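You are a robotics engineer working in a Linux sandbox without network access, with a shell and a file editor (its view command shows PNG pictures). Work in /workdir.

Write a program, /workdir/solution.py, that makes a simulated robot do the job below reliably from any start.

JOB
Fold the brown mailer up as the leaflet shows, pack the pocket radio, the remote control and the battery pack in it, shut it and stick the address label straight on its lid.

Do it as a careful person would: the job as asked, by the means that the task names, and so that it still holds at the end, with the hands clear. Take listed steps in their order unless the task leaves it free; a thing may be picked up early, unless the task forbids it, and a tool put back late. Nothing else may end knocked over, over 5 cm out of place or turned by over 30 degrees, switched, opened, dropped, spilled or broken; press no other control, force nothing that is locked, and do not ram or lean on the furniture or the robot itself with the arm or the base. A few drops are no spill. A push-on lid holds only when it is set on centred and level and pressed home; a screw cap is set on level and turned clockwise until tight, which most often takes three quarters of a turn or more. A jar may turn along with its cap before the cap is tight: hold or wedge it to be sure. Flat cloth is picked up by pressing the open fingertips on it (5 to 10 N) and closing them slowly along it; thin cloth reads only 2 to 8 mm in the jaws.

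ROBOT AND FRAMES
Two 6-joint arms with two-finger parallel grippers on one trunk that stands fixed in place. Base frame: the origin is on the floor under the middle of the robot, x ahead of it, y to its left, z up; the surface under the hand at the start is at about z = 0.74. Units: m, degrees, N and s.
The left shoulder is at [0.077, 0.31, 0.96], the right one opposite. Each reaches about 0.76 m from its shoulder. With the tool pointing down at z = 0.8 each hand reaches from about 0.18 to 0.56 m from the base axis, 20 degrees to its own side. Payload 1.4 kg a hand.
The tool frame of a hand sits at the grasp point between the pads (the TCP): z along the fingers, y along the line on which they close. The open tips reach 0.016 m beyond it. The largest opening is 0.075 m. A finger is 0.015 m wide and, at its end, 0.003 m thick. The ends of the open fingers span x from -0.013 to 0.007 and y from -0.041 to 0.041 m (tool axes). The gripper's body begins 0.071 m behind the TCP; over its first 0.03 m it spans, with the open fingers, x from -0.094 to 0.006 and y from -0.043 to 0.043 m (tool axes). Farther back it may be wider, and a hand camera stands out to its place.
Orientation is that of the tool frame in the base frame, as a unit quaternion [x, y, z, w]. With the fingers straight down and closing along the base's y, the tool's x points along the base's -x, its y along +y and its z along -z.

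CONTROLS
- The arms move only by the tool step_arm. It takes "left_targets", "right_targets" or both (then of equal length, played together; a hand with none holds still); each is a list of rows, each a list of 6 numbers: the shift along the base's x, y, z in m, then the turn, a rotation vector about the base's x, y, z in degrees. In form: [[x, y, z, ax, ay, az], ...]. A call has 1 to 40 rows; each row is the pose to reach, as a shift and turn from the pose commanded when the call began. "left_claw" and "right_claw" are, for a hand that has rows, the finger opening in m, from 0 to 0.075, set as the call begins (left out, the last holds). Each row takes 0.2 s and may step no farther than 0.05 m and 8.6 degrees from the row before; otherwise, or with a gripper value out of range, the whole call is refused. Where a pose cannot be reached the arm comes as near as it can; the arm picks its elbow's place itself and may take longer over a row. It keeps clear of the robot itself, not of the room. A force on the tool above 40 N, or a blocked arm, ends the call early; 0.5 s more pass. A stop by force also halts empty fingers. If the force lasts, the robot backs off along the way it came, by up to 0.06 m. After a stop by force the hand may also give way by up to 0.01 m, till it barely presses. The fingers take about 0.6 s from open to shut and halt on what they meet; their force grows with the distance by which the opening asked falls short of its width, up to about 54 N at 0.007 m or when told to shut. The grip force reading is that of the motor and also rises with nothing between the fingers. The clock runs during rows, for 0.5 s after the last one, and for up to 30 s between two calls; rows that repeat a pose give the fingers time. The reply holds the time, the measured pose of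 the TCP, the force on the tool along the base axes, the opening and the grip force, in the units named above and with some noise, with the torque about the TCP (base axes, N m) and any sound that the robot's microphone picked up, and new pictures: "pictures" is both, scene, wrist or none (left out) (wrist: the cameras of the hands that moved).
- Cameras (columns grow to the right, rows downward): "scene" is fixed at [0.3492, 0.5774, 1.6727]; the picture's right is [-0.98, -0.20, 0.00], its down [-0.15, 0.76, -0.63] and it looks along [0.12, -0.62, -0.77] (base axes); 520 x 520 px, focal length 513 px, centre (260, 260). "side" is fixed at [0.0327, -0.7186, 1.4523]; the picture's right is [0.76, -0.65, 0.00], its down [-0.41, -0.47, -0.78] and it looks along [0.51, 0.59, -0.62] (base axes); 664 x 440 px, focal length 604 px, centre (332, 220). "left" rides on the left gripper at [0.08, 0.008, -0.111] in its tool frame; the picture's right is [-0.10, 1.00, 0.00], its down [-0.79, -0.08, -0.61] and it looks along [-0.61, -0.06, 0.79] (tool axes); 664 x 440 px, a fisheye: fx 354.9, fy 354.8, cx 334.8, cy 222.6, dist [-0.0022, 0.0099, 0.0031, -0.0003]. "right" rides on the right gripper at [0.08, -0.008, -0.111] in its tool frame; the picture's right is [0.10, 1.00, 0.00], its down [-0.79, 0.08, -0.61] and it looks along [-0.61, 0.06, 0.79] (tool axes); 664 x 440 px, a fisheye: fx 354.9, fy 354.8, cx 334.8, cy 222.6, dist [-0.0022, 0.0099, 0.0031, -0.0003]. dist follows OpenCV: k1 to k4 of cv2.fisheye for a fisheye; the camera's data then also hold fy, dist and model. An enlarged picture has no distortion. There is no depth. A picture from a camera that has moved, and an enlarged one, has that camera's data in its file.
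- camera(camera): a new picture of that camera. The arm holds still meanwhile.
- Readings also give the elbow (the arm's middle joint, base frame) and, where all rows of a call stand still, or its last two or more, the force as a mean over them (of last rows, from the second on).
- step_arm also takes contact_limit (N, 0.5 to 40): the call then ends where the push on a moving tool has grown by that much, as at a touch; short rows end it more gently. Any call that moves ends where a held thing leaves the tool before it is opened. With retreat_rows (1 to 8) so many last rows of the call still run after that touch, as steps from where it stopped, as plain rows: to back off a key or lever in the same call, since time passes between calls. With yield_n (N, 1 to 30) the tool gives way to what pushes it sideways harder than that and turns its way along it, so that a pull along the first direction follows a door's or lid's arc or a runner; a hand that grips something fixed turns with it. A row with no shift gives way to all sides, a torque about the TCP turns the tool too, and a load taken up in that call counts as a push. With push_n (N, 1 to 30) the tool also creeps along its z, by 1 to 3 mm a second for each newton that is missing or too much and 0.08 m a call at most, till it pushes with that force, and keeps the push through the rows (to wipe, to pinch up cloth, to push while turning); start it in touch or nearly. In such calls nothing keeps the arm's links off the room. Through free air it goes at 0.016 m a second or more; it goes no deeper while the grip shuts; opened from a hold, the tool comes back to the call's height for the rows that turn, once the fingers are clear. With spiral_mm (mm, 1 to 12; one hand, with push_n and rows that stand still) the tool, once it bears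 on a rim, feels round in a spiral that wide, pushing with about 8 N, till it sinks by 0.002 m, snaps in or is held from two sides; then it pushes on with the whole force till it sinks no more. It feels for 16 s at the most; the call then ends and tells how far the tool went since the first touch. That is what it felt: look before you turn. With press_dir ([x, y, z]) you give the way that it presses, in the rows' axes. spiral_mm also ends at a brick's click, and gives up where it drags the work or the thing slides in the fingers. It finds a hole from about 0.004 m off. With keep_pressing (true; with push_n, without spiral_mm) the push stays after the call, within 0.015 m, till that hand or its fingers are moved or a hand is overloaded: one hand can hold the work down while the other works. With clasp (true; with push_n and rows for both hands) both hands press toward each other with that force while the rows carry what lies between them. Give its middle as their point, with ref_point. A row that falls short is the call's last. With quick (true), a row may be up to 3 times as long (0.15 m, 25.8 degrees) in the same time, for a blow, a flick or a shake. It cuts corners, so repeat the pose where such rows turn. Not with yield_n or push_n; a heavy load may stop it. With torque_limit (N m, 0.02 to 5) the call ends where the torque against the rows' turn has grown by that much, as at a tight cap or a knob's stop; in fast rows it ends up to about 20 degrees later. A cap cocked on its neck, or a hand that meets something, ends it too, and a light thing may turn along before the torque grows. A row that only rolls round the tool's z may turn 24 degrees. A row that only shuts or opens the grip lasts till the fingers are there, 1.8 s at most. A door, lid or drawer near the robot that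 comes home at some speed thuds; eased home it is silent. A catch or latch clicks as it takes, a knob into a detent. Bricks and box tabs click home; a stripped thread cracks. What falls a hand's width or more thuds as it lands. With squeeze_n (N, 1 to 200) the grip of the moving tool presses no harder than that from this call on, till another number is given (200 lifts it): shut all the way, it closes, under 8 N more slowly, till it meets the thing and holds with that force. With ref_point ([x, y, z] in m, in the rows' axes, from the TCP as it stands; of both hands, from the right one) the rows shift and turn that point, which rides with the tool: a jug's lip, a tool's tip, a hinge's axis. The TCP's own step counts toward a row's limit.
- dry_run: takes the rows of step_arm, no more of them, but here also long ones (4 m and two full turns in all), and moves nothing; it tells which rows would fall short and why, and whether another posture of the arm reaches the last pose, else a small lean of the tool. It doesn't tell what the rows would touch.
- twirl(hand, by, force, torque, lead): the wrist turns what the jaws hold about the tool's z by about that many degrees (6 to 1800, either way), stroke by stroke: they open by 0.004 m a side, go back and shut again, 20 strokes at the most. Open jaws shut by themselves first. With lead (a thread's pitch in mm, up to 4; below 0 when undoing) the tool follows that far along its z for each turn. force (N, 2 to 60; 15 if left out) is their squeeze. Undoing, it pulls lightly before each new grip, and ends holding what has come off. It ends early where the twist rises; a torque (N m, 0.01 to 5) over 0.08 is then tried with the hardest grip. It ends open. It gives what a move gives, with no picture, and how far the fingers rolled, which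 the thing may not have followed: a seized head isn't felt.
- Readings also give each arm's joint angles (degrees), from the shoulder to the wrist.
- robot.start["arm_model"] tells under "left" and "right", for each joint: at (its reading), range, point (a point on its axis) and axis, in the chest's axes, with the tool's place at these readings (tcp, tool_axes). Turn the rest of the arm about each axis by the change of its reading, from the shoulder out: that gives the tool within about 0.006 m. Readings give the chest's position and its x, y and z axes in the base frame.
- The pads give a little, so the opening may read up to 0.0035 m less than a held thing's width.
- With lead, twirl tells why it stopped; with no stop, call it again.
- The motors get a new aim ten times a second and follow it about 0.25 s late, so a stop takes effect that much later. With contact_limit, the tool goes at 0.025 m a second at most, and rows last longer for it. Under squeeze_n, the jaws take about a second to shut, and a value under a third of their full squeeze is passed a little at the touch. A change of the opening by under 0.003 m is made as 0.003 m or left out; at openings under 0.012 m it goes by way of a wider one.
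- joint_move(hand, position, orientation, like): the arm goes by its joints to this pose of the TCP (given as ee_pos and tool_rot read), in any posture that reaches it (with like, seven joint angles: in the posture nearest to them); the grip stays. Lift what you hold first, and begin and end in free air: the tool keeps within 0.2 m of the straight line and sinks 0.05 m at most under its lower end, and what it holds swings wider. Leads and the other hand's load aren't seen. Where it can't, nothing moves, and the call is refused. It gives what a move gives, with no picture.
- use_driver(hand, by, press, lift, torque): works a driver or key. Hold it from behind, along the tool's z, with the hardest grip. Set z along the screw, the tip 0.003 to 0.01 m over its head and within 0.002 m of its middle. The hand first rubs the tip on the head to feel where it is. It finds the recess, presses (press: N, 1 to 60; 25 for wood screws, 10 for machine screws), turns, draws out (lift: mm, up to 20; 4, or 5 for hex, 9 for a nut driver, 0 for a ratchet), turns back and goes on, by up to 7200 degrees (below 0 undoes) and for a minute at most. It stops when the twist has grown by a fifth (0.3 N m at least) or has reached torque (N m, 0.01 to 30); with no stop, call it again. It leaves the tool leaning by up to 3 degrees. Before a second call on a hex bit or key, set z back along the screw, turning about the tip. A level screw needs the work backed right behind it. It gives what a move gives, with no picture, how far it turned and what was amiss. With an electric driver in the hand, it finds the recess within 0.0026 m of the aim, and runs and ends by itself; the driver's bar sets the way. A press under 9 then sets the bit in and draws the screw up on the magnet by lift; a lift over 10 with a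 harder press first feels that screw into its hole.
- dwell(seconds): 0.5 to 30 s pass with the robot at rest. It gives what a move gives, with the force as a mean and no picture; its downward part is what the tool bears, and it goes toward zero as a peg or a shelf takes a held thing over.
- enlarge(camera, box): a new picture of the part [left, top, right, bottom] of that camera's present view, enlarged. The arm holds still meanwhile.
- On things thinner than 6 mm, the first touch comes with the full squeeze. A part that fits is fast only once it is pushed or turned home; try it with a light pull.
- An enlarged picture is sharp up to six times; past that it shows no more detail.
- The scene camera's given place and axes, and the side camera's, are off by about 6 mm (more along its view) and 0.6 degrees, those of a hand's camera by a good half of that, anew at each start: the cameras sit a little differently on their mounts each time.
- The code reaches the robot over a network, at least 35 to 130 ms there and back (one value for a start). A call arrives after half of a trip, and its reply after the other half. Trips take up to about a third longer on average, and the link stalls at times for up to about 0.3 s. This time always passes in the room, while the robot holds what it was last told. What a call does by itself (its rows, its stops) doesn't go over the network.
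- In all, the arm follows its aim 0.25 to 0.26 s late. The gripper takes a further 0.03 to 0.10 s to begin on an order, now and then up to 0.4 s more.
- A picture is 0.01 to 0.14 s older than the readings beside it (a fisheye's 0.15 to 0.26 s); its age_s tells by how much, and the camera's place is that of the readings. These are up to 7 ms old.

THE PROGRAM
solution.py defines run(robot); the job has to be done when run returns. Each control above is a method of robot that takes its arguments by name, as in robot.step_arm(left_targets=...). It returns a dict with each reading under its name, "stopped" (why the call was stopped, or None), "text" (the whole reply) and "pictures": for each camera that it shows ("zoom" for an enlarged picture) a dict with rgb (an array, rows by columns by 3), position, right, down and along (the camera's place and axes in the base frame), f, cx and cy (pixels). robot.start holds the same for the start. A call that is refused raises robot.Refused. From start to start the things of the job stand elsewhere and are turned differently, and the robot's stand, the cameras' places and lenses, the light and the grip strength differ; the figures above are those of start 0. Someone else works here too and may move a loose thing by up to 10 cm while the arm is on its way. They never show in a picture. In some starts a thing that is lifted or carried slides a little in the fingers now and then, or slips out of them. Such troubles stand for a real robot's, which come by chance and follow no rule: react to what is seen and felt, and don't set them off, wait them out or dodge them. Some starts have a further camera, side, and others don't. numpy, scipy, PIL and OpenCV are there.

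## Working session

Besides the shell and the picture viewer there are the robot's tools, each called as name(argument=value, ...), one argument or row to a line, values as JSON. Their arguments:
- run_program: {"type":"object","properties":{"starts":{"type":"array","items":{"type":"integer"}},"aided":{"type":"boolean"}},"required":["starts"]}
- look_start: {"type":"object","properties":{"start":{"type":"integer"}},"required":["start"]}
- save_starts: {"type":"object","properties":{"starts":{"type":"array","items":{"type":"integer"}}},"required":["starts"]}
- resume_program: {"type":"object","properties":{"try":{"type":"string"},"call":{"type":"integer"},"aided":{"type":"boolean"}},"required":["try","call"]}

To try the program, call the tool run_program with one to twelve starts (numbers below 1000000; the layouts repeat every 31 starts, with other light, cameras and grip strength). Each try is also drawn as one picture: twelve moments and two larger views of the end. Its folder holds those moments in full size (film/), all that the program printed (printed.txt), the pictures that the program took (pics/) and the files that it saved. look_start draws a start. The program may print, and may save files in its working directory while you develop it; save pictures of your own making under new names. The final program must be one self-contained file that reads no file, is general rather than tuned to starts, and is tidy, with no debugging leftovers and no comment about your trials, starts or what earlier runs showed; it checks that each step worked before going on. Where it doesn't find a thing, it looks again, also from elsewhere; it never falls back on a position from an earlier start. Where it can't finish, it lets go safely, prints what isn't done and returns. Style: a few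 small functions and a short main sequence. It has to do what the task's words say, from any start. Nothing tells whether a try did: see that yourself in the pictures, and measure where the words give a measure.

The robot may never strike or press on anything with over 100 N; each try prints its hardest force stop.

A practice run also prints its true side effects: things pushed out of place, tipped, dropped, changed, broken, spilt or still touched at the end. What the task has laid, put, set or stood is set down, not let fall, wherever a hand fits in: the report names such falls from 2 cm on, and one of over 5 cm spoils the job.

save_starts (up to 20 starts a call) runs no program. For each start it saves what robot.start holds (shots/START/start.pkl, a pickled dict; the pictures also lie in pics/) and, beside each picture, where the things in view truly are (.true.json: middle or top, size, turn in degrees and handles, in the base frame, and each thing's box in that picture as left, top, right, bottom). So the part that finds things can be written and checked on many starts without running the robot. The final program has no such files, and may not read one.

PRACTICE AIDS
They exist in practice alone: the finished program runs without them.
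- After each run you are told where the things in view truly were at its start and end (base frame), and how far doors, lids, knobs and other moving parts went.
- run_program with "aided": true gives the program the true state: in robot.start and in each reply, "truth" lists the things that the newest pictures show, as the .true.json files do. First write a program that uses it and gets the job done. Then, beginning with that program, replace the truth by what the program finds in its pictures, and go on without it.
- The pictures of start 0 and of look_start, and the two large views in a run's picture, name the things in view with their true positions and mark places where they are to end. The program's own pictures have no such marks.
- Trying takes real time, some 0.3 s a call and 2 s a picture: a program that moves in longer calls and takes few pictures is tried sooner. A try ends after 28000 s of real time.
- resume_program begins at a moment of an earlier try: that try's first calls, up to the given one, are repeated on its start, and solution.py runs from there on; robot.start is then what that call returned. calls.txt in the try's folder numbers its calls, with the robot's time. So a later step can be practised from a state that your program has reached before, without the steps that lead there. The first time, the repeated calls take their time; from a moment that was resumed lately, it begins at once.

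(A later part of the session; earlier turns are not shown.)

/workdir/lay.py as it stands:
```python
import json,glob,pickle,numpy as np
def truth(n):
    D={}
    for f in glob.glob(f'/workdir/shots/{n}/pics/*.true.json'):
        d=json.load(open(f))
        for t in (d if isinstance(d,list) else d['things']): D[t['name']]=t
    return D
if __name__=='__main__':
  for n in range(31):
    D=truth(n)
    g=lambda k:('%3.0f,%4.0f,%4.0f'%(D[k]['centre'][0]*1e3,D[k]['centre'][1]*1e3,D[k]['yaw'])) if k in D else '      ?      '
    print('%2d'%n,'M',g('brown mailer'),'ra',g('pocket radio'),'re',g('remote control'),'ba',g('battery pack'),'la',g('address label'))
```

```bash
cd /workdir; cat src/p6_sides.py src/p9_main.py; cat dv/base.py
```

```text
# ---------------------------------------------------------------- ears and side walls

def beside(job, arm, x, z, lean, opening=0, force=(0, 0), y=-15, pitch=-28):
    """Aim for a hand's inner finger at its side wall; x and the force count outward and up."""
    s = arm.side
    return job.box.aim((s * x, y, z), closing_x(s, lean, pitch), (s * force[0], 0, force[1]), at=(0, s * opening / 2, 0))


def back_axes(angle):
    """Directions up the back wall and out of its inner face."""
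    return vec(0, cos(angle), sin(angle)), vec(0, -sin(angle), cos(angle))


def grab_front(job, arm):
    """Take the upright front wall between the fingers."""
    angle = job.fold["front"]

    def aim(radius):
        return job.box.aim(FRONT + arm.side * 45 * X + radius * ray(angle), closing_y(arm.side, 90 - angle, -35))

    job.travel({arm: aim(120)}, claw=35)
    job.go(arm, aim(30), step=20)
    job.go(arm, claw=0, squeeze=200, rest=3)
    if arm.opening < 1:
        raise Trouble("the fingers missed the front wall")
    return Pinch(job, arm, -35)


def side_place(job, arm):
    """Where the mailer gives a hand room to work at its side."""
    x, yaw = max(395, job.edge + 75), -90
    if arm is job.left:
        return x, roomy_y(job, x, yaw, -70), yaw
    things, now = neighbours(job), job.box.pose

    def merit(pose):
        job.mailer.put(*pose)
        room = min(clearance(arm, beside(job, arm, *point, 50, y=-25), 0, things) for point in ((270, 55), (250, 27), (215, 20)))
        card = job.mailer.posed(job.fold)[0]
        gap = np.linalg.norm(card[card[:, 2] < TABLE + 25, None, :2] - things[:, :2], axis=2).min()
        return min(room, 15) + min(gap, 15) - abs(pose[1]) / 25 - abs(pose[2] - yaw) / 5

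    best = max(product([x], range(-20, 141, 10), (yaw - 10, yaw - 5, yaw)), key=merit)
    job.mailer.put(*now)
    return best


def fold_back_ear(job, arm, top):
    """Sweep a back ear round, well past square, with the shut fingers."""
    name, out = arm.name + " back ear", arm.side * X
    start, (up, inward) = max(0, job.fold[name] - 10), back_axes(job.fold["back"])

    def aim(angle, gap=6, push=0, shift=0):
        along, ahead = out * cos(angle) + inward * sin(angle), inward * cos(angle) - out * sin(angle)
        bearing = np.interp(angle, (0, 40, 80, 110, 140), (5, 15, 45, 62, 72))
        return job.box.aim(BACK + 95 * out + 32 * up + 37 * along - gap * ahead + shift,
                           pointing(arm.side, 55, bearing, -X), push * ahead)

    job.travel({arm: aim(start, 20, shift=73 * out + 60 * Z)}, claw=0)
    job.go(arm, aim(start, 20, shift=48 * out + 10 * Z), aim(start, 20), step=20)
    job.go(arm, *[aim(angle, 6, 2.5) for angle in np.arange(start, 81, 10)],
           *[aim(angle, 4, 4) for angle in np.linspace(90, top, 6)], step=12, rest=10)
    job.go(arm, *map(aim, np.linspace(top, 65, 6)), aim(60, 20, shift=10 * out + 45 * Z), step=12)
    job.expect(name, 78)


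def fold_front_ear(job, arm, top):
    """The same for a front ear, with the front wall held just short of upright."""
    name, out = arm.name + " front ear", arm.side * X
    start = job.fold[name]

    def aim(angle, height=34, push=0):
        across, inward = 30 * cos(angle) + 13 * sin(angle), 30 * sin(angle) - 9 * cos(angle)
        return job.box.aim(FRONT + (95 + across) * out + height * ray(83) + inward * ray(173), closing_y(arm.side, 7, -35),
                           push * (ray(173) * cos(angle) - out * sin(angle)))

    job.travel({arm: aim(start - 30, 110)}, claw=0)
    job.go(arm, aim(start - 30), step=20)
    job.go(arm, *[aim(angle, push=2) for angle in np.linspace(start - 15, top, 12)], step=12, rest=4)
    job.go(arm, *map(aim, np.linspace(top, 65, 6)), aim(60, 110), step=12)
    job.expect(name, 80)


def raise_outer(job, arm, pinch):
    """Lift the mailer by its front wall, slip the fingers under the side panel and bend that up."""
    def aim(*where, **more):
        return beside(job, arm, *where, **more)

    held = pinch.aim(83, 8)
    job.travel({arm: aim(275, 120, 30)}, claw=0)
    job.move({pinch.arm: [held.slack(), held.shifted(50 * Z)], arm: [arm.aim, aim(270, 55, 50, y=-25)]})
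    job.go(arm, aim(250, 27, 50, y=-25), aim(215, 20, 50, y=-25), step=15)
    job.move({pinch.arm: [held.slack(), held], arm: [aim(213, 32, 50, y=-20), aim(205, 55, 50)]}, step=10)
    job.go(arm, aim(182, 85, 50), aim(140, 92, 50, force=(-1.5, 0)), aim(100, 85, 50, force=(-2, 0)), step=15, rest=12)
    job.go(arm, aim(140, 90, 50), aim(190, 70, 50), aim(235, 110, 45), aim(220, 170, 35), step=20)
    job.expect(arm.name + " outer", 40, 15)
    job.expect(arm.name + " top", 3, 5)


def fold_side(job, arm):
    """Fold one side's ears in and its outer wall up, while the other hand holds the front wall."""
    pinch = grab_front(job, job.other(arm))
    pinch.slide(*side_place(job, arm), 83)
    for part, least, fold in (("back ear", 72, lambda more: fold_back_ear(job, arm, 148 + more)),
                              ("front ear", 72, lambda more: fold_front_ear(job, arm, 154 + more)),
                              ("outer", 28, lambda more: raise_outer(job, arm, pinch))):
        name = f"{arm.name} {part}"
        for more in 0, 8, 14:
            if job.fold[name] < least:
                before = {name: job.fold[name]}
                fold(more)
                job.step_back(arm, claw=75)
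                pinch.steady(83, or_else=before)
        if job.fold[name] < least - 6:
            raise Trouble(f"the {name} would not fold")
    pinch.release()
    job.review()


def roll_inner(job, arm, steady):
    """Stand the outer wall up and roll the inner wall over it, until both lie between the fingers."""
    def aim(*where, **more):
        return beside(job, arm, *where, **more)

    def over(bend, push=2):
        x, z = min(89, 92 - 45 * sin(bend)), 70 + 45 * cos(bend) + np.interp(bend, (100, 150, 180), (0, 6, 8))
        lean = np.interp(bend, (50, 90, 120, 150, 180), (50, 35, 22, 10, 0))
        return aim(x, z, lean, min(70, (100 - x) / cos(lean)), (-push * cos(bend), -push * sin(bend) - 1))

    job.travel({arm: aim(235, 165, 35)}, claw=0)
    if job.fold[arm.name + " top"] + job.fold[arm.name + " inner"] < 45:
        job.go(arm, aim(250, 100, 45), aim(240, 55, 50), aim(195, 50, 50), aim(180, 85, 50))
        job.go(arm, aim(140, 95, 50, force=(-1.5, 0)), aim(102, 105, 50, force=(-2, 0)), step=12)
    else:
        job.go(arm, aim(175, 108, 50, 70), claw=70)
    job.move({arm: [aim(102, 105, 50, 70, (-2, 0))], job.other(arm): [steady]}, claw={arm: 70}, step=12, rest=1)
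    job.go(arm, aim(80, 104, 50, 70, (-2, 0)), over(55), step=12)
    job.go(arm, over(70), over(85), over(100), claw=60, step=12)
    for bends in (110, 120, 130), (140, 150, 160), (170, 180, 180):
        job.go(arm, *[over(bend, 0) for bend in bends], claw=0, squeeze=20, step=6, rest=2)


def seat_tabs(job, arm):
    """Squeeze the double wall and shear its inner layer down until the tabs click into their slots."""
    def shear(*stages, **options):
        for lean, push in stages:
            job.go(arm, beside(job, arm, 95 - .6 * lean, 31, lean, force=(0, -push)), rest=2, **options)

    clicks = job.clicks
    for _ in range(3):
        shear((2, 0), (2, 0), claw=0, squeeze=200)
        if arm.opening > 12:
            shear((5, 0), (8, 0))
        shear((0, 0), claw=0, squeeze=20)
        shear((0, 8), (-4, 12), (-8, 12), (-12, 12), (-12, 18))
        shear((-6, 0), (3, 0), claw=24)
        if job.clicks > clicks:
            break
    shear((3, 0), claw=0, squeeze=200)
    shear((-2, 12), (-6, 15), (-10, 15))
    shear((-2, 0), claw=30)
    job.go(arm, beside(job, arm, 95, 120, 0))


def hold_back_ear(job, arm):
    """Draw the back wall upright by its folded ear; returns the aim that holds it firmly there."""
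    start = job.fold["back"]

    def aim(wall, push=0, back=0, x=97):
        (up, inward), tool = back_axes(wall), closing_x(1, 0, 39 - wall)
        return job.box.aim(BACK + arm.side * x * X + 42 * up + 24 * inward - back * tool[:, 2], tool, (0, 0, -push))

    pinch = grab_front(job, job.other(arm))
    x = max(400, job.edge + 75)
    pinch.slide(x, np.clip(job.fold["y"], -20, 40), -90, 85)
    job.travel({arm: aim(start, back=130, x=104)}, claw=35)
    job.go(arm, aim(start, back=50, x=104), aim(start, x=104), step=20)
    job.go(arm, aim(start, x=100), claw=0, squeeze=200, rest=3)
    if arm.opening < 1:
        raise Trouble("the fingers missed the back ear")
    job.go(arm, *[aim(wall, 14 * share) for wall, share in np.linspace((start, 0), (82, 1), 8)[1:]], rest=2)
    job.expect("back", 82, 6)
    pinch.release()
    job.step_back(pinch.arm, claw=75)
    job.look(pinch.arm)
    return aim(96, 18, x=96)


def hold_side(job, arm, push=12):
    """Take a finished side wall between the fingers."""
    def aim(z, push=0):
        return beside(job, arm, 95, z, 0, force=(0, -push), y=0, pitch=-35)

    job.travel({arm: aim(125)}, claw=35)
    job.go(arm, aim(35), step=20)
    job.go(arm, claw=0, squeeze=200, rest=3)
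    if not 5 < arm.opening < 14:
        raise Trouble("the fingers missed the side wall")
    job.go(arm, aim(35, push))
    return arm.aim


def lock_side(job, arm):
    """Roll one inner wall over and lock it, while the other hand keeps the front and back walls up."""
    other, names = job.other(arm), [f"{arm.name} {part}" for part in ("outer", "top", "inner")]
    if job.fold[names[0]] > 80:
        return
    steady = hold_side(job, other) if job.fold[other.name + " outer"] > 80 else hold_back_ear(job, other)
    roll_inner(job, arm, steady)
    for name in names:
        job.expect(name, 90, 8)
    for name in "front", "back", arm.name + " front ear", arm.name + " back ear":
        job.expect(name, 88, 4)
    seat_tabs(job, arm)
    job.go(other, other.aim.slack(), claw=25, rest=2)
    job.go(other, beside(job, other, 96, 75, 0, y=10, pitch=-40), beside(job, other, 96, 125, 0, y=0, pitch=-35))
    job.review(or_else=dict.fromkeys(names, 45) | {"back": job.fold["back"] if job.fold[other.name + " outer"] > 80 else 50})
    if job.fold[names[0]] < 80:
        raise Trouble(f"the {arm.name} side wall did not lock")
    for name in *names, arm.name + " front ear", arm.name + " back ear":
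        job.expect(name, 90, 0)


def fold_left(job):
    fold_side(job, job.left)


def fold_right(job):
    fold_side(job, job.right)


def lock_left(job):
    lock_side(job, job.left)


def lock_right(job):
    lock_side(job, job.right)


def attempt(job, step):
    step(job)


STEPS = [survey, raise_walls, fold_left, fold_right, lock_left, lock_right]


import pickle, time, sys, glob, traceback, copy
np.set_printoptions(precision=1, suppress=True, linewidth=200)
LOG=open('log.txt','w',buffering=1)
import types; sys.modules['sol']=types.ModuleType('sol')
for _n,_c in list(globals().items()):
    if isinstance(_c,type) and _c.__module__==__name__: _c.__module__='sol'; setattr(sys.modules['sol'],_n,_c)
def log(*a): print(*a,file=LOG)
def short(n): return ''.join(w[0].upper() if w in('left','right') else w[:2] for w in n.split())
class Link:
    def __init__(s, r): s.r=r; s.start=r.start; s.Refused=r.Refused; s.n=0; s.truth={}; s.last=r.start; s.pics=0
    def __getattr__(s, n):
        if n.startswith('__'): raise AttributeError(n)
        def f(**k):
            a=getattr(s.r,n)(**k); s.last=a if 'time_s' in a else s.last; s.call=a; s.n+=1; s.pics+=len(a.get('pictures') or ())
            if a.get('pictures'): s.truth.update({t['name']:t for t in a.get('truth') or ()})
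            return a
        return f
def true_folds(T):
    D={}
    for n,t in T.items():
        if 'now' in t:
            n=n[13:].replace(' wall top',' top').replace(' wall','').replace('tuck ','').replace('lid wing','wing'); D[n]=t['now']
    return D
def where():
    return '<'.join('%s:%d'%(f.name,f.lineno) for f in traceback.extract_stack()[::-1] if f.name not in('where','play','move','go','both','travel','dlook','dplay','run','<module>','<lambda>','attempt','dfind','drive') and 'solution' in f.filename)
def dump(job):
    link,job.link=job.link,None
    try: return pickle.dumps({k:v for k,v in job.__dict__.items()})
    finally: job.link=link
_look,_play,_View,_find=Job.look,Robot.play,View,find
SEEN=[]; CASES=[]
class View(_View):
    def __init__(s,robot,arm,picture=None):
        super().__init__(robot,arm,picture); SEEN.append(dict(arm=arm.name,q=arm.q,read=arm.read,lens={k:v for k,v in s.lens.items() if k!='rgb'},jpg=cv2.imencode('.png',s.lens['rgb'])[1]))
def dlook(job,*a,**k):
    job.link.truth={}; SEEN.clear(); before=dump(job); b=dict(job.fold); t=time.process_time(); err=None
    try: r=_look(job,*a,**k)
    except Trouble as e: err=e
    T=job.link.truth; F=true_folds(T); m=T.get('brown mailer')
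    CASES.append(dict(job=before,seen=list(SEEN),truth=copy.deepcopy(T),where=where(),after=dict(job.fold)))
    txt=' '.join('%s=%.0f>%.0f(%s)~%.0f'%(short(n),b[n],job.fold[n],'%.0f'%F[n] if n in F else '?',job.mailer.doubt.get(n,0)) for n in job.mailer.panels if abs(job.fold[n])>2.5 or abs(F.get(n,0))>2.5)
    log('LOOK',len(CASES)-1,'#%d'%job.link.n,where(),'m%.2f'%getattr(job,'match',0),'%.1fs'%(time.process_time()-t),vec(b['x'],b['y'],b['yaw']),'>',job.box.pose,'err',job.box.pose-vec(m['centre'][0]*1e3,m['centre'][1]*1e3,m['yaw']) if m else '?',txt)
    if err: raise err
    return r
Job.look=dlook
def dfind(job,arm,things,*a):
    job.link.truth={}; SEEN.clear(); before=dump(job)
    try: return _find(job,arm,things,*a)
    finally:
        T=job.link.truth; CASES.append(dict(job=before,seen=list(SEEN),truth=copy.deepcopy(T),where=where()))
        for n,t in things.items(): log('FIND',len(CASES)-1,len(SEEN),n,t.place.pose,t.place.pose-vec(*np.array(T[n]['centre'][:2])*1e3,T[n]['yaw']) if n in T else '?')
find=dfind
def dplay(job,rows,options):
    e=''
    try: _play(job,rows,options)
    except Trouble as x: e='!! '+str(x); raise
    finally:
        log('  #%d t%.0f'%(job.link.n,job.link.last['time_s']),where(),*['%s%s>%s o%.1f f%s s%.0f'%(a.name[0].upper(),job.box.local(rows[a][-1].tip).round().astype(int),job.tip(a).round().astype(int),a.opening,(job.box.axes.T@a.force()).round().astype(int),a.strain) for a in rows],job.link.last.get('heard') or '',e)
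Robot.play=dplay
def drive(r,FROM=None,upto=99,steps=None):
    job=Job(Link(r)); first=0; marks=[]; t0=time.time()
    if r.start['time_s']>0:
        for f in glob.glob(f'/workdir/runs/{FROM}_*/marks.pkl'):
            for t,k,n,state,pos in pickle.load(open(f,'rb')):
                if abs(t-r.start['time_s'])<.06 and np.allclose(pos,r.start['left_ee_pos'],atol=3e-4): job.__dict__.update(pickle.loads(state),link=job.link); first=k; job.link.n=n
        assert first,'no mark'
    try:
        for k,step in list(enumerate(STEPS))[first:upto] if steps is None else enumerate(steps,first):
            log('STEP',k,step.__name__); attempt(job,step)
            job.link.dwell(seconds=.5); marks.append((job.link.last['time_s'],k+1,job.link.n,dump(job),job.link.last['left_ee_pos'])); log('MARK',k+1,'call',job.link.n,'t',job.link.last['time_s'],'real %.0f'%(time.time()-t0),'pics',job.link.pics)
        print('all done',job.link.n,'calls')
    except Trouble as e: print('FAILED',k,step.__name__,e); log('FAILED',e)
    except Exception: traceback.print_exc(file=sys.stdout)
    pickle.dump(marks,open('marks.pkl','wb')); pickle.dump(CASES,open('cases.pkl','wb'))
```

```bash
cd /workdir; cat dry.py; cat dev.py
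```

```text
"""offline dry run with ideal arms: reach and clearance over the layouts.  dry.py [-v] [layouts]"""
import sys,traceback,collections
from dev import *
import dev
from scipy.spatial import cKDTree
G=dev.__dict__
def boxpts(lo,hi,d=6):
    g=[np.linspace(a,b,max(2,int((b-a)/d)+1)) for a,b in zip(lo,hi)]; P=np.stack(np.meshgrid(*g),-1).reshape(-1,3)
    return P[((P<=np.array(lo)+1e-6)|(P>=np.array(hi)-1e-6)).any(1)]
_F=[]
for z in np.arange(16,-58,-4.):
    x0=np.interp(-z,[-16,0,20,35,45,50,60],[-6,-24,-43,-58,-75,-93,-93]); t=np.interp(-z,[-16,10,55],[2.5,5,22])
    _F+=[(x,y,z-16) for x in np.linspace(x0,5.5,max(2,int((5.5-x0)/6))) for y in (0,t)]
_F=np.array(_F); _A=np.radians(np.arange(0,360,24))
_B=np.r_[boxpts((-97,-48,-101),(6,48,-76),10),[(-44.4+30*np.cos(t),30*np.sin(t),z) for t in _A for z in np.arange(-215,-100,12)]]
_K=np.r_[boxpts((66,-13,-150),(94,13,-122),9),[(x,0,-136) for x in range(-18,70,8)]]
_MOT=np.array([(x,r*np.cos(t),r*np.sin(t)) for t in _A for x in np.arange(-92,31,12) for r in ((30,15) if x==-92 else (30,))])
_J4=np.array([(32*np.cos(t),y,32*np.sin(t)) for t in _A for y in np.arange(-36,37,12)]+[(25*np.cos(t),25*np.sin(t),z) for t in _A for z in range(0,70,15)])
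_FA=np.array([(30*np.cos(t),30*np.sin(t),z) for t in _A for z in range(20,250,16)])
def cloud(arm,q,w):
    C=arm.links(arm.bent(q)); p,R=C[-1]; f=_F+Y*max(w,0)/2; T=lambda P,k:P@C[k][1].T+C[k][0]
    return T(np.r_[f,f*(1,-1,1)],4),T(np.r_[_B,_K-8*arm.side*Y],4),np.r_[T(_MOT,3),T(_J4,2),T(_FA,1)]
_PP={}
for n,(_,_,_,P) in mailer_panels().items():
    P=np.array(P,np.float32); lo,hi=P.min(0),P.max(0); g=np.stack(np.meshgrid(np.arange(lo[0],hi[0],4),np.arange(lo[1],hi[1],4)),-1).reshape(-1,2)
    g=g[[cv2.pointPolygonTest(P,(float(x),float(y)),False)>=0 for x,y in g]]
    E=np.concatenate([np.linspace(a,b,int(np.linalg.norm(b-a)/3)+2) for a,b in zip(P,np.roll(P,-1,0))]); g=np.r_[g,E]; _PP[n]=np.c_[g,np.zeros(len(g))]
def card(sheet):
    s=copy.copy(sheet); s.owner=np.concatenate([[k]*len(p) for k,p in enumerate(_PP.values())]); P=s.posed(s.state,np.concatenate(list(_PP.values())))[0]; return P,s.owner
import copy
NAMES=list(_PP); SZ={'remote control':(124,38,16),'pocket radio':(90,54,16),'battery pack':(52,30,16)}
def where(): return '<'.join('%s:%d'%(f.name,f.lineno) for f in traceback.extract_stack()[::-1] if f.name not in('where','fold_left','fold_right','lock_left','lock_right','raise_walls','shear','play','move','go','both','travel','press','step_back','let_go','review','<lambda>','attempt') and '/src/' in f.filename)
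REP=collections.defaultdict(dict)
def note(w,what,v): d=REP[w,what]; d[N]=min(d.get(N,999),round(v))
def play(job,rows,options):
    w=where(); st=[f.name for f in traceback.extract_stack()]; free='travel' in st or getattr(job,'check',0)
    for a in rows:
        m=a.margin(*rows[a])
        if m<4: note(w,a.name[0]+' margin',m)
        if m<.5: note(w,'q',int(np.argmin(np.min([np.minimum(a.joints(x)-JOINT_RANGE[:,0],JOINT_RANGE[:,1]-a.joints(x)) for x in rows[a]],0)))+1)
    job.rows+=len(next(iter(rows.values()))); job.calls+=1
    for a in job.arms:
        if a.name+'_claw' in options:
            c=options[a.name+'_claw']*1e3; a.opening=c if c>0 else job.shut_on(a,st)
    P,own=card(job.mailer); T=cKDTree(P)
    O={'feeder':job.label.place.base(boxpts((-60,-21,0),(60,100,75),10))} if not getattr(job,'no_feeder',0) else {}
    for n,s in SZ.items():
        if n in job.items: O[n.split()[-1]]=job.items[n].place.base(boxpts((-s[0]/2,-s[1]/2,0),(s[0]/2,s[1]/2,16),8))
    O={k:cKDTree(v) for k,v in O.items()}
    for k,t in O.items():
        d=t.query(P[P[:,2]<TABLE+(80 if k=='feeder' else 20)],distance_upper_bound=30)[0].min()
        if d<6 and job.calls>job.calls0: note(w.split('<')[-1].split(':')[0],'card:'+k,d)
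    n=len(next(iter(rows.values())))
    for i in sorted({*range(0,n,2),n-1}):
        for a in rows:
            q=a.joints(rows[a][i]); a.aim=rows[a][i]
            if not np.isnan(q).any(): a.q=q
        C={a:cloud(a,a.q,a.opening) for a in job.arms}
        for a in rows:
            for nm,g,lim in zip(('fing','hand','arm'),C[a],(4,8,10)):
                nm=a.name[0]+nm
                if nm[1:]!='fing' or free:
                    d,j=T.query(g,distance_upper_bound=20)
                    if d.min()<lim: note(w,nm+':'+NAMES[own[j[d.argmin()]]],d.min())
                    if g[:,2].min()-TABLE<lim: note(w,nm+':table',g[:,2].min()-TABLE)
                for k,t in O.items():
                    d=t.query(g,distance_upper_bound=30)[0].min()
                    if d<12 and not(nm[1:]=='fing' and ('pack' in w or 'label' in w or 'pick' in w)): note(w,nm+':'+k,d)
                d=np.linalg.norm(np.maximum(0,np.c_[g[:,0]-143,abs(g[:,2]-830)-20]),axis=1).min()
                if d<32: note(w,nm+':body',d)
                h=g[g[:,2]<950]
                if len(h) and np.linalg.norm(h[:,:2]-a.shoulder[:2],axis=1).min()<135: note(w,nm+':shoulder',np.linalg.norm(h[:,:2]-a.shoulder[:2],axis=1).min())
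                if g[g[:,2]<TABLE+200,0].max(initial=0)>650: note(w,nm+':leaflet',0)
        d=cKDTree(np.vstack(C[job.left])).query(np.vstack(C[job.right]),distance_upper_bound=60)[0].min()
        if d<40: note(w,'LR',d)
    for a in rows: a.read=a.told=a.links(a.q)[-1]; a.strain=0
Robot.play=play; Robot.settle=lambda *a,**k:None; Arm.force=lambda s:np.zeros(3)
Job.look=lambda job,*a,**k:None
Job.shut_on=lambda job,a,st:60 if 'pry_front' in st else 0 if 'press' in st else 8.5 if {'seat_tabs','hold_side','roll_inner'}&set(st) else 2
G['View']=lambda *a:None; G['calibrate']=lambda *a:None; G['table_edge']=lambda v:EDGE; G['search']=G['fit']=G['spot_in']=lambda *a,**k:1
try: exec(open('/workdir/dryfix.py').read())
except FileNotFoundError: pass
EDGES=pickle.load(open('/workdir/edges.pkl','rb'))
args=[a for a in sys.argv[1:] if a[0]!='-']; opt=[a[1:] for a in sys.argv[1:] if a[0]=='-']
for N in list(map(int,args)) or range(31):
    job=Job(Still(N)); job.link.Refused=KeyError; D=truth(N); job.rows=job.calls=0; job.calls0=999; EDGE=EDGES[N]
    for n,t in {'brown mailer':job.mailer,'address label':job.label,**job.items}.items(): t.put(D[n]['centre'][0]*1e3,D[n]['centre'][1]*1e3,D[n]['yaw'])
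    for step in STEPS:
        try: step(job)
        except Trouble as e: note(step.__name__,'TROUBLE '+str(e)[:30],0); break
        if step is STEPS[0]: job.calls0=job.calls+20
        if 'pose' in opt: print(N if step is STEPS[0] else '',job.box.pose.round().astype(int),end='\n' if step is STEPS[-1] else '')
print('calls',job.calls,'rows',job.rows)
if opt and opt[0][:4]=='dump': pickle.dump(dict(REP),open('/tmp/dry%s.pkl'%opt[0][4],'wb')); sys.exit()
for (w,what),d in REP.items():
    if opt and not any(o in w for o in opt): continue
    v=sorted(d.items(),key=lambda x:x[1]); print(w,what,'n=%d'%len(v),' '.join('%d:%d'%x for x in v[:4]))
import pickle,glob,sys,time
for f in sorted(glob.glob('/workdir/src/p*.py')): exec(compile(open(f).read(),f,'exec'))
from lay import truth
np.set_printoptions(precision=2,suppress=True,linewidth=170)
class Still:
    def __init__(s,n): s.start=pickle.load(open(f'/workdir/shots/{n}/start.pkl','rb'))
def start(n):
    r=Robot(Still(n)); return r,[View(r,a,r.link.start['pictures'][a.name]) for a in r.arms]
def tile(ims,cols,fn='v/a.png',sc=1):
    ims=[cv2.resize(i,None,fx=sc,fy=sc,interpolation=cv2.INTER_AREA) for i in ims]; ims+=[ims[0]*0]*(-len(ims)%cols)
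    cv2.imwrite(fn,np.vstack([np.hstack(ims[i:i+cols]) for i in range(0,len(ims),cols)])[...,::-1])
def saved(run,n):
    r,_=start(n); K=pickle.load(open(f'runs/{run}_start{n}/views.pkl','rb')); V=[]
    for k in K[:14]:
        a=getattr(r,k['arm']); a.q,a.read,a.opening=k['q'],k['read'],75; r.other(a).q=k['other']; v=View(r,a,k['lens']); v.k=k; V.append(v)
    return r,V,Sheet('brown',mailer_panels(),1.35,2.7)
sys.modules['sol']=sys.modules[__name__]
class Replay:
    def __init__(s,c): s.start=Still(0).start; s.seen=list(c['seen'])
    def camera(s,camera):
        p=next(p for p in s.seen if p['arm']==camera); return {'pictures':{camera:dict(p['lens'],rgb=cv2.imdecode(p['jpg'],1))}}
def case(run,k):
    c=pickle.load(open(glob.glob(f'/workdir/runs/{run}*/cases.pkl')[0],'rb'))[k]; job=Job(Replay(c)); job.__dict__.update(pickle.loads(c['job']),link=job.link); return job,c
def overlay(view,sheet,state=None,col=(0,255,0)):
    im=view.lens['rgb'].copy(); px=view.project(sheet.posed(state or sheet.state)[0])
    for k in range(len(sheet.panels)): cv2.polylines(im,[np.round((px[sheet.owner==k]-.5)*8).astype(np.int32)],True,col,1,cv2.LINE_AA,3)
    return im
def view_of(job,p):
    a=getattr(job,p['arm']); L=p['lens']
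    if 'q' in p: a.q,a.read=p['q'],p['read']
    else:
        Rc=np.array([L[k] for k in('right','down','along')]).T; r0=Robot(Still(0)); v0=View(r0,getattr(r0,p['arm']),r0.link.start['pictures'][p['arm']])
        R=Rc@v0.mount[1].T; tip=np.array(L['position'])*1e3-R@v0.mount[0]; a.read=(tip,R); a.q=a.inverse(tip,R)
    return View(job,a,dict(L,rgb=cv2.imdecode(p['jpg'],1)))
```

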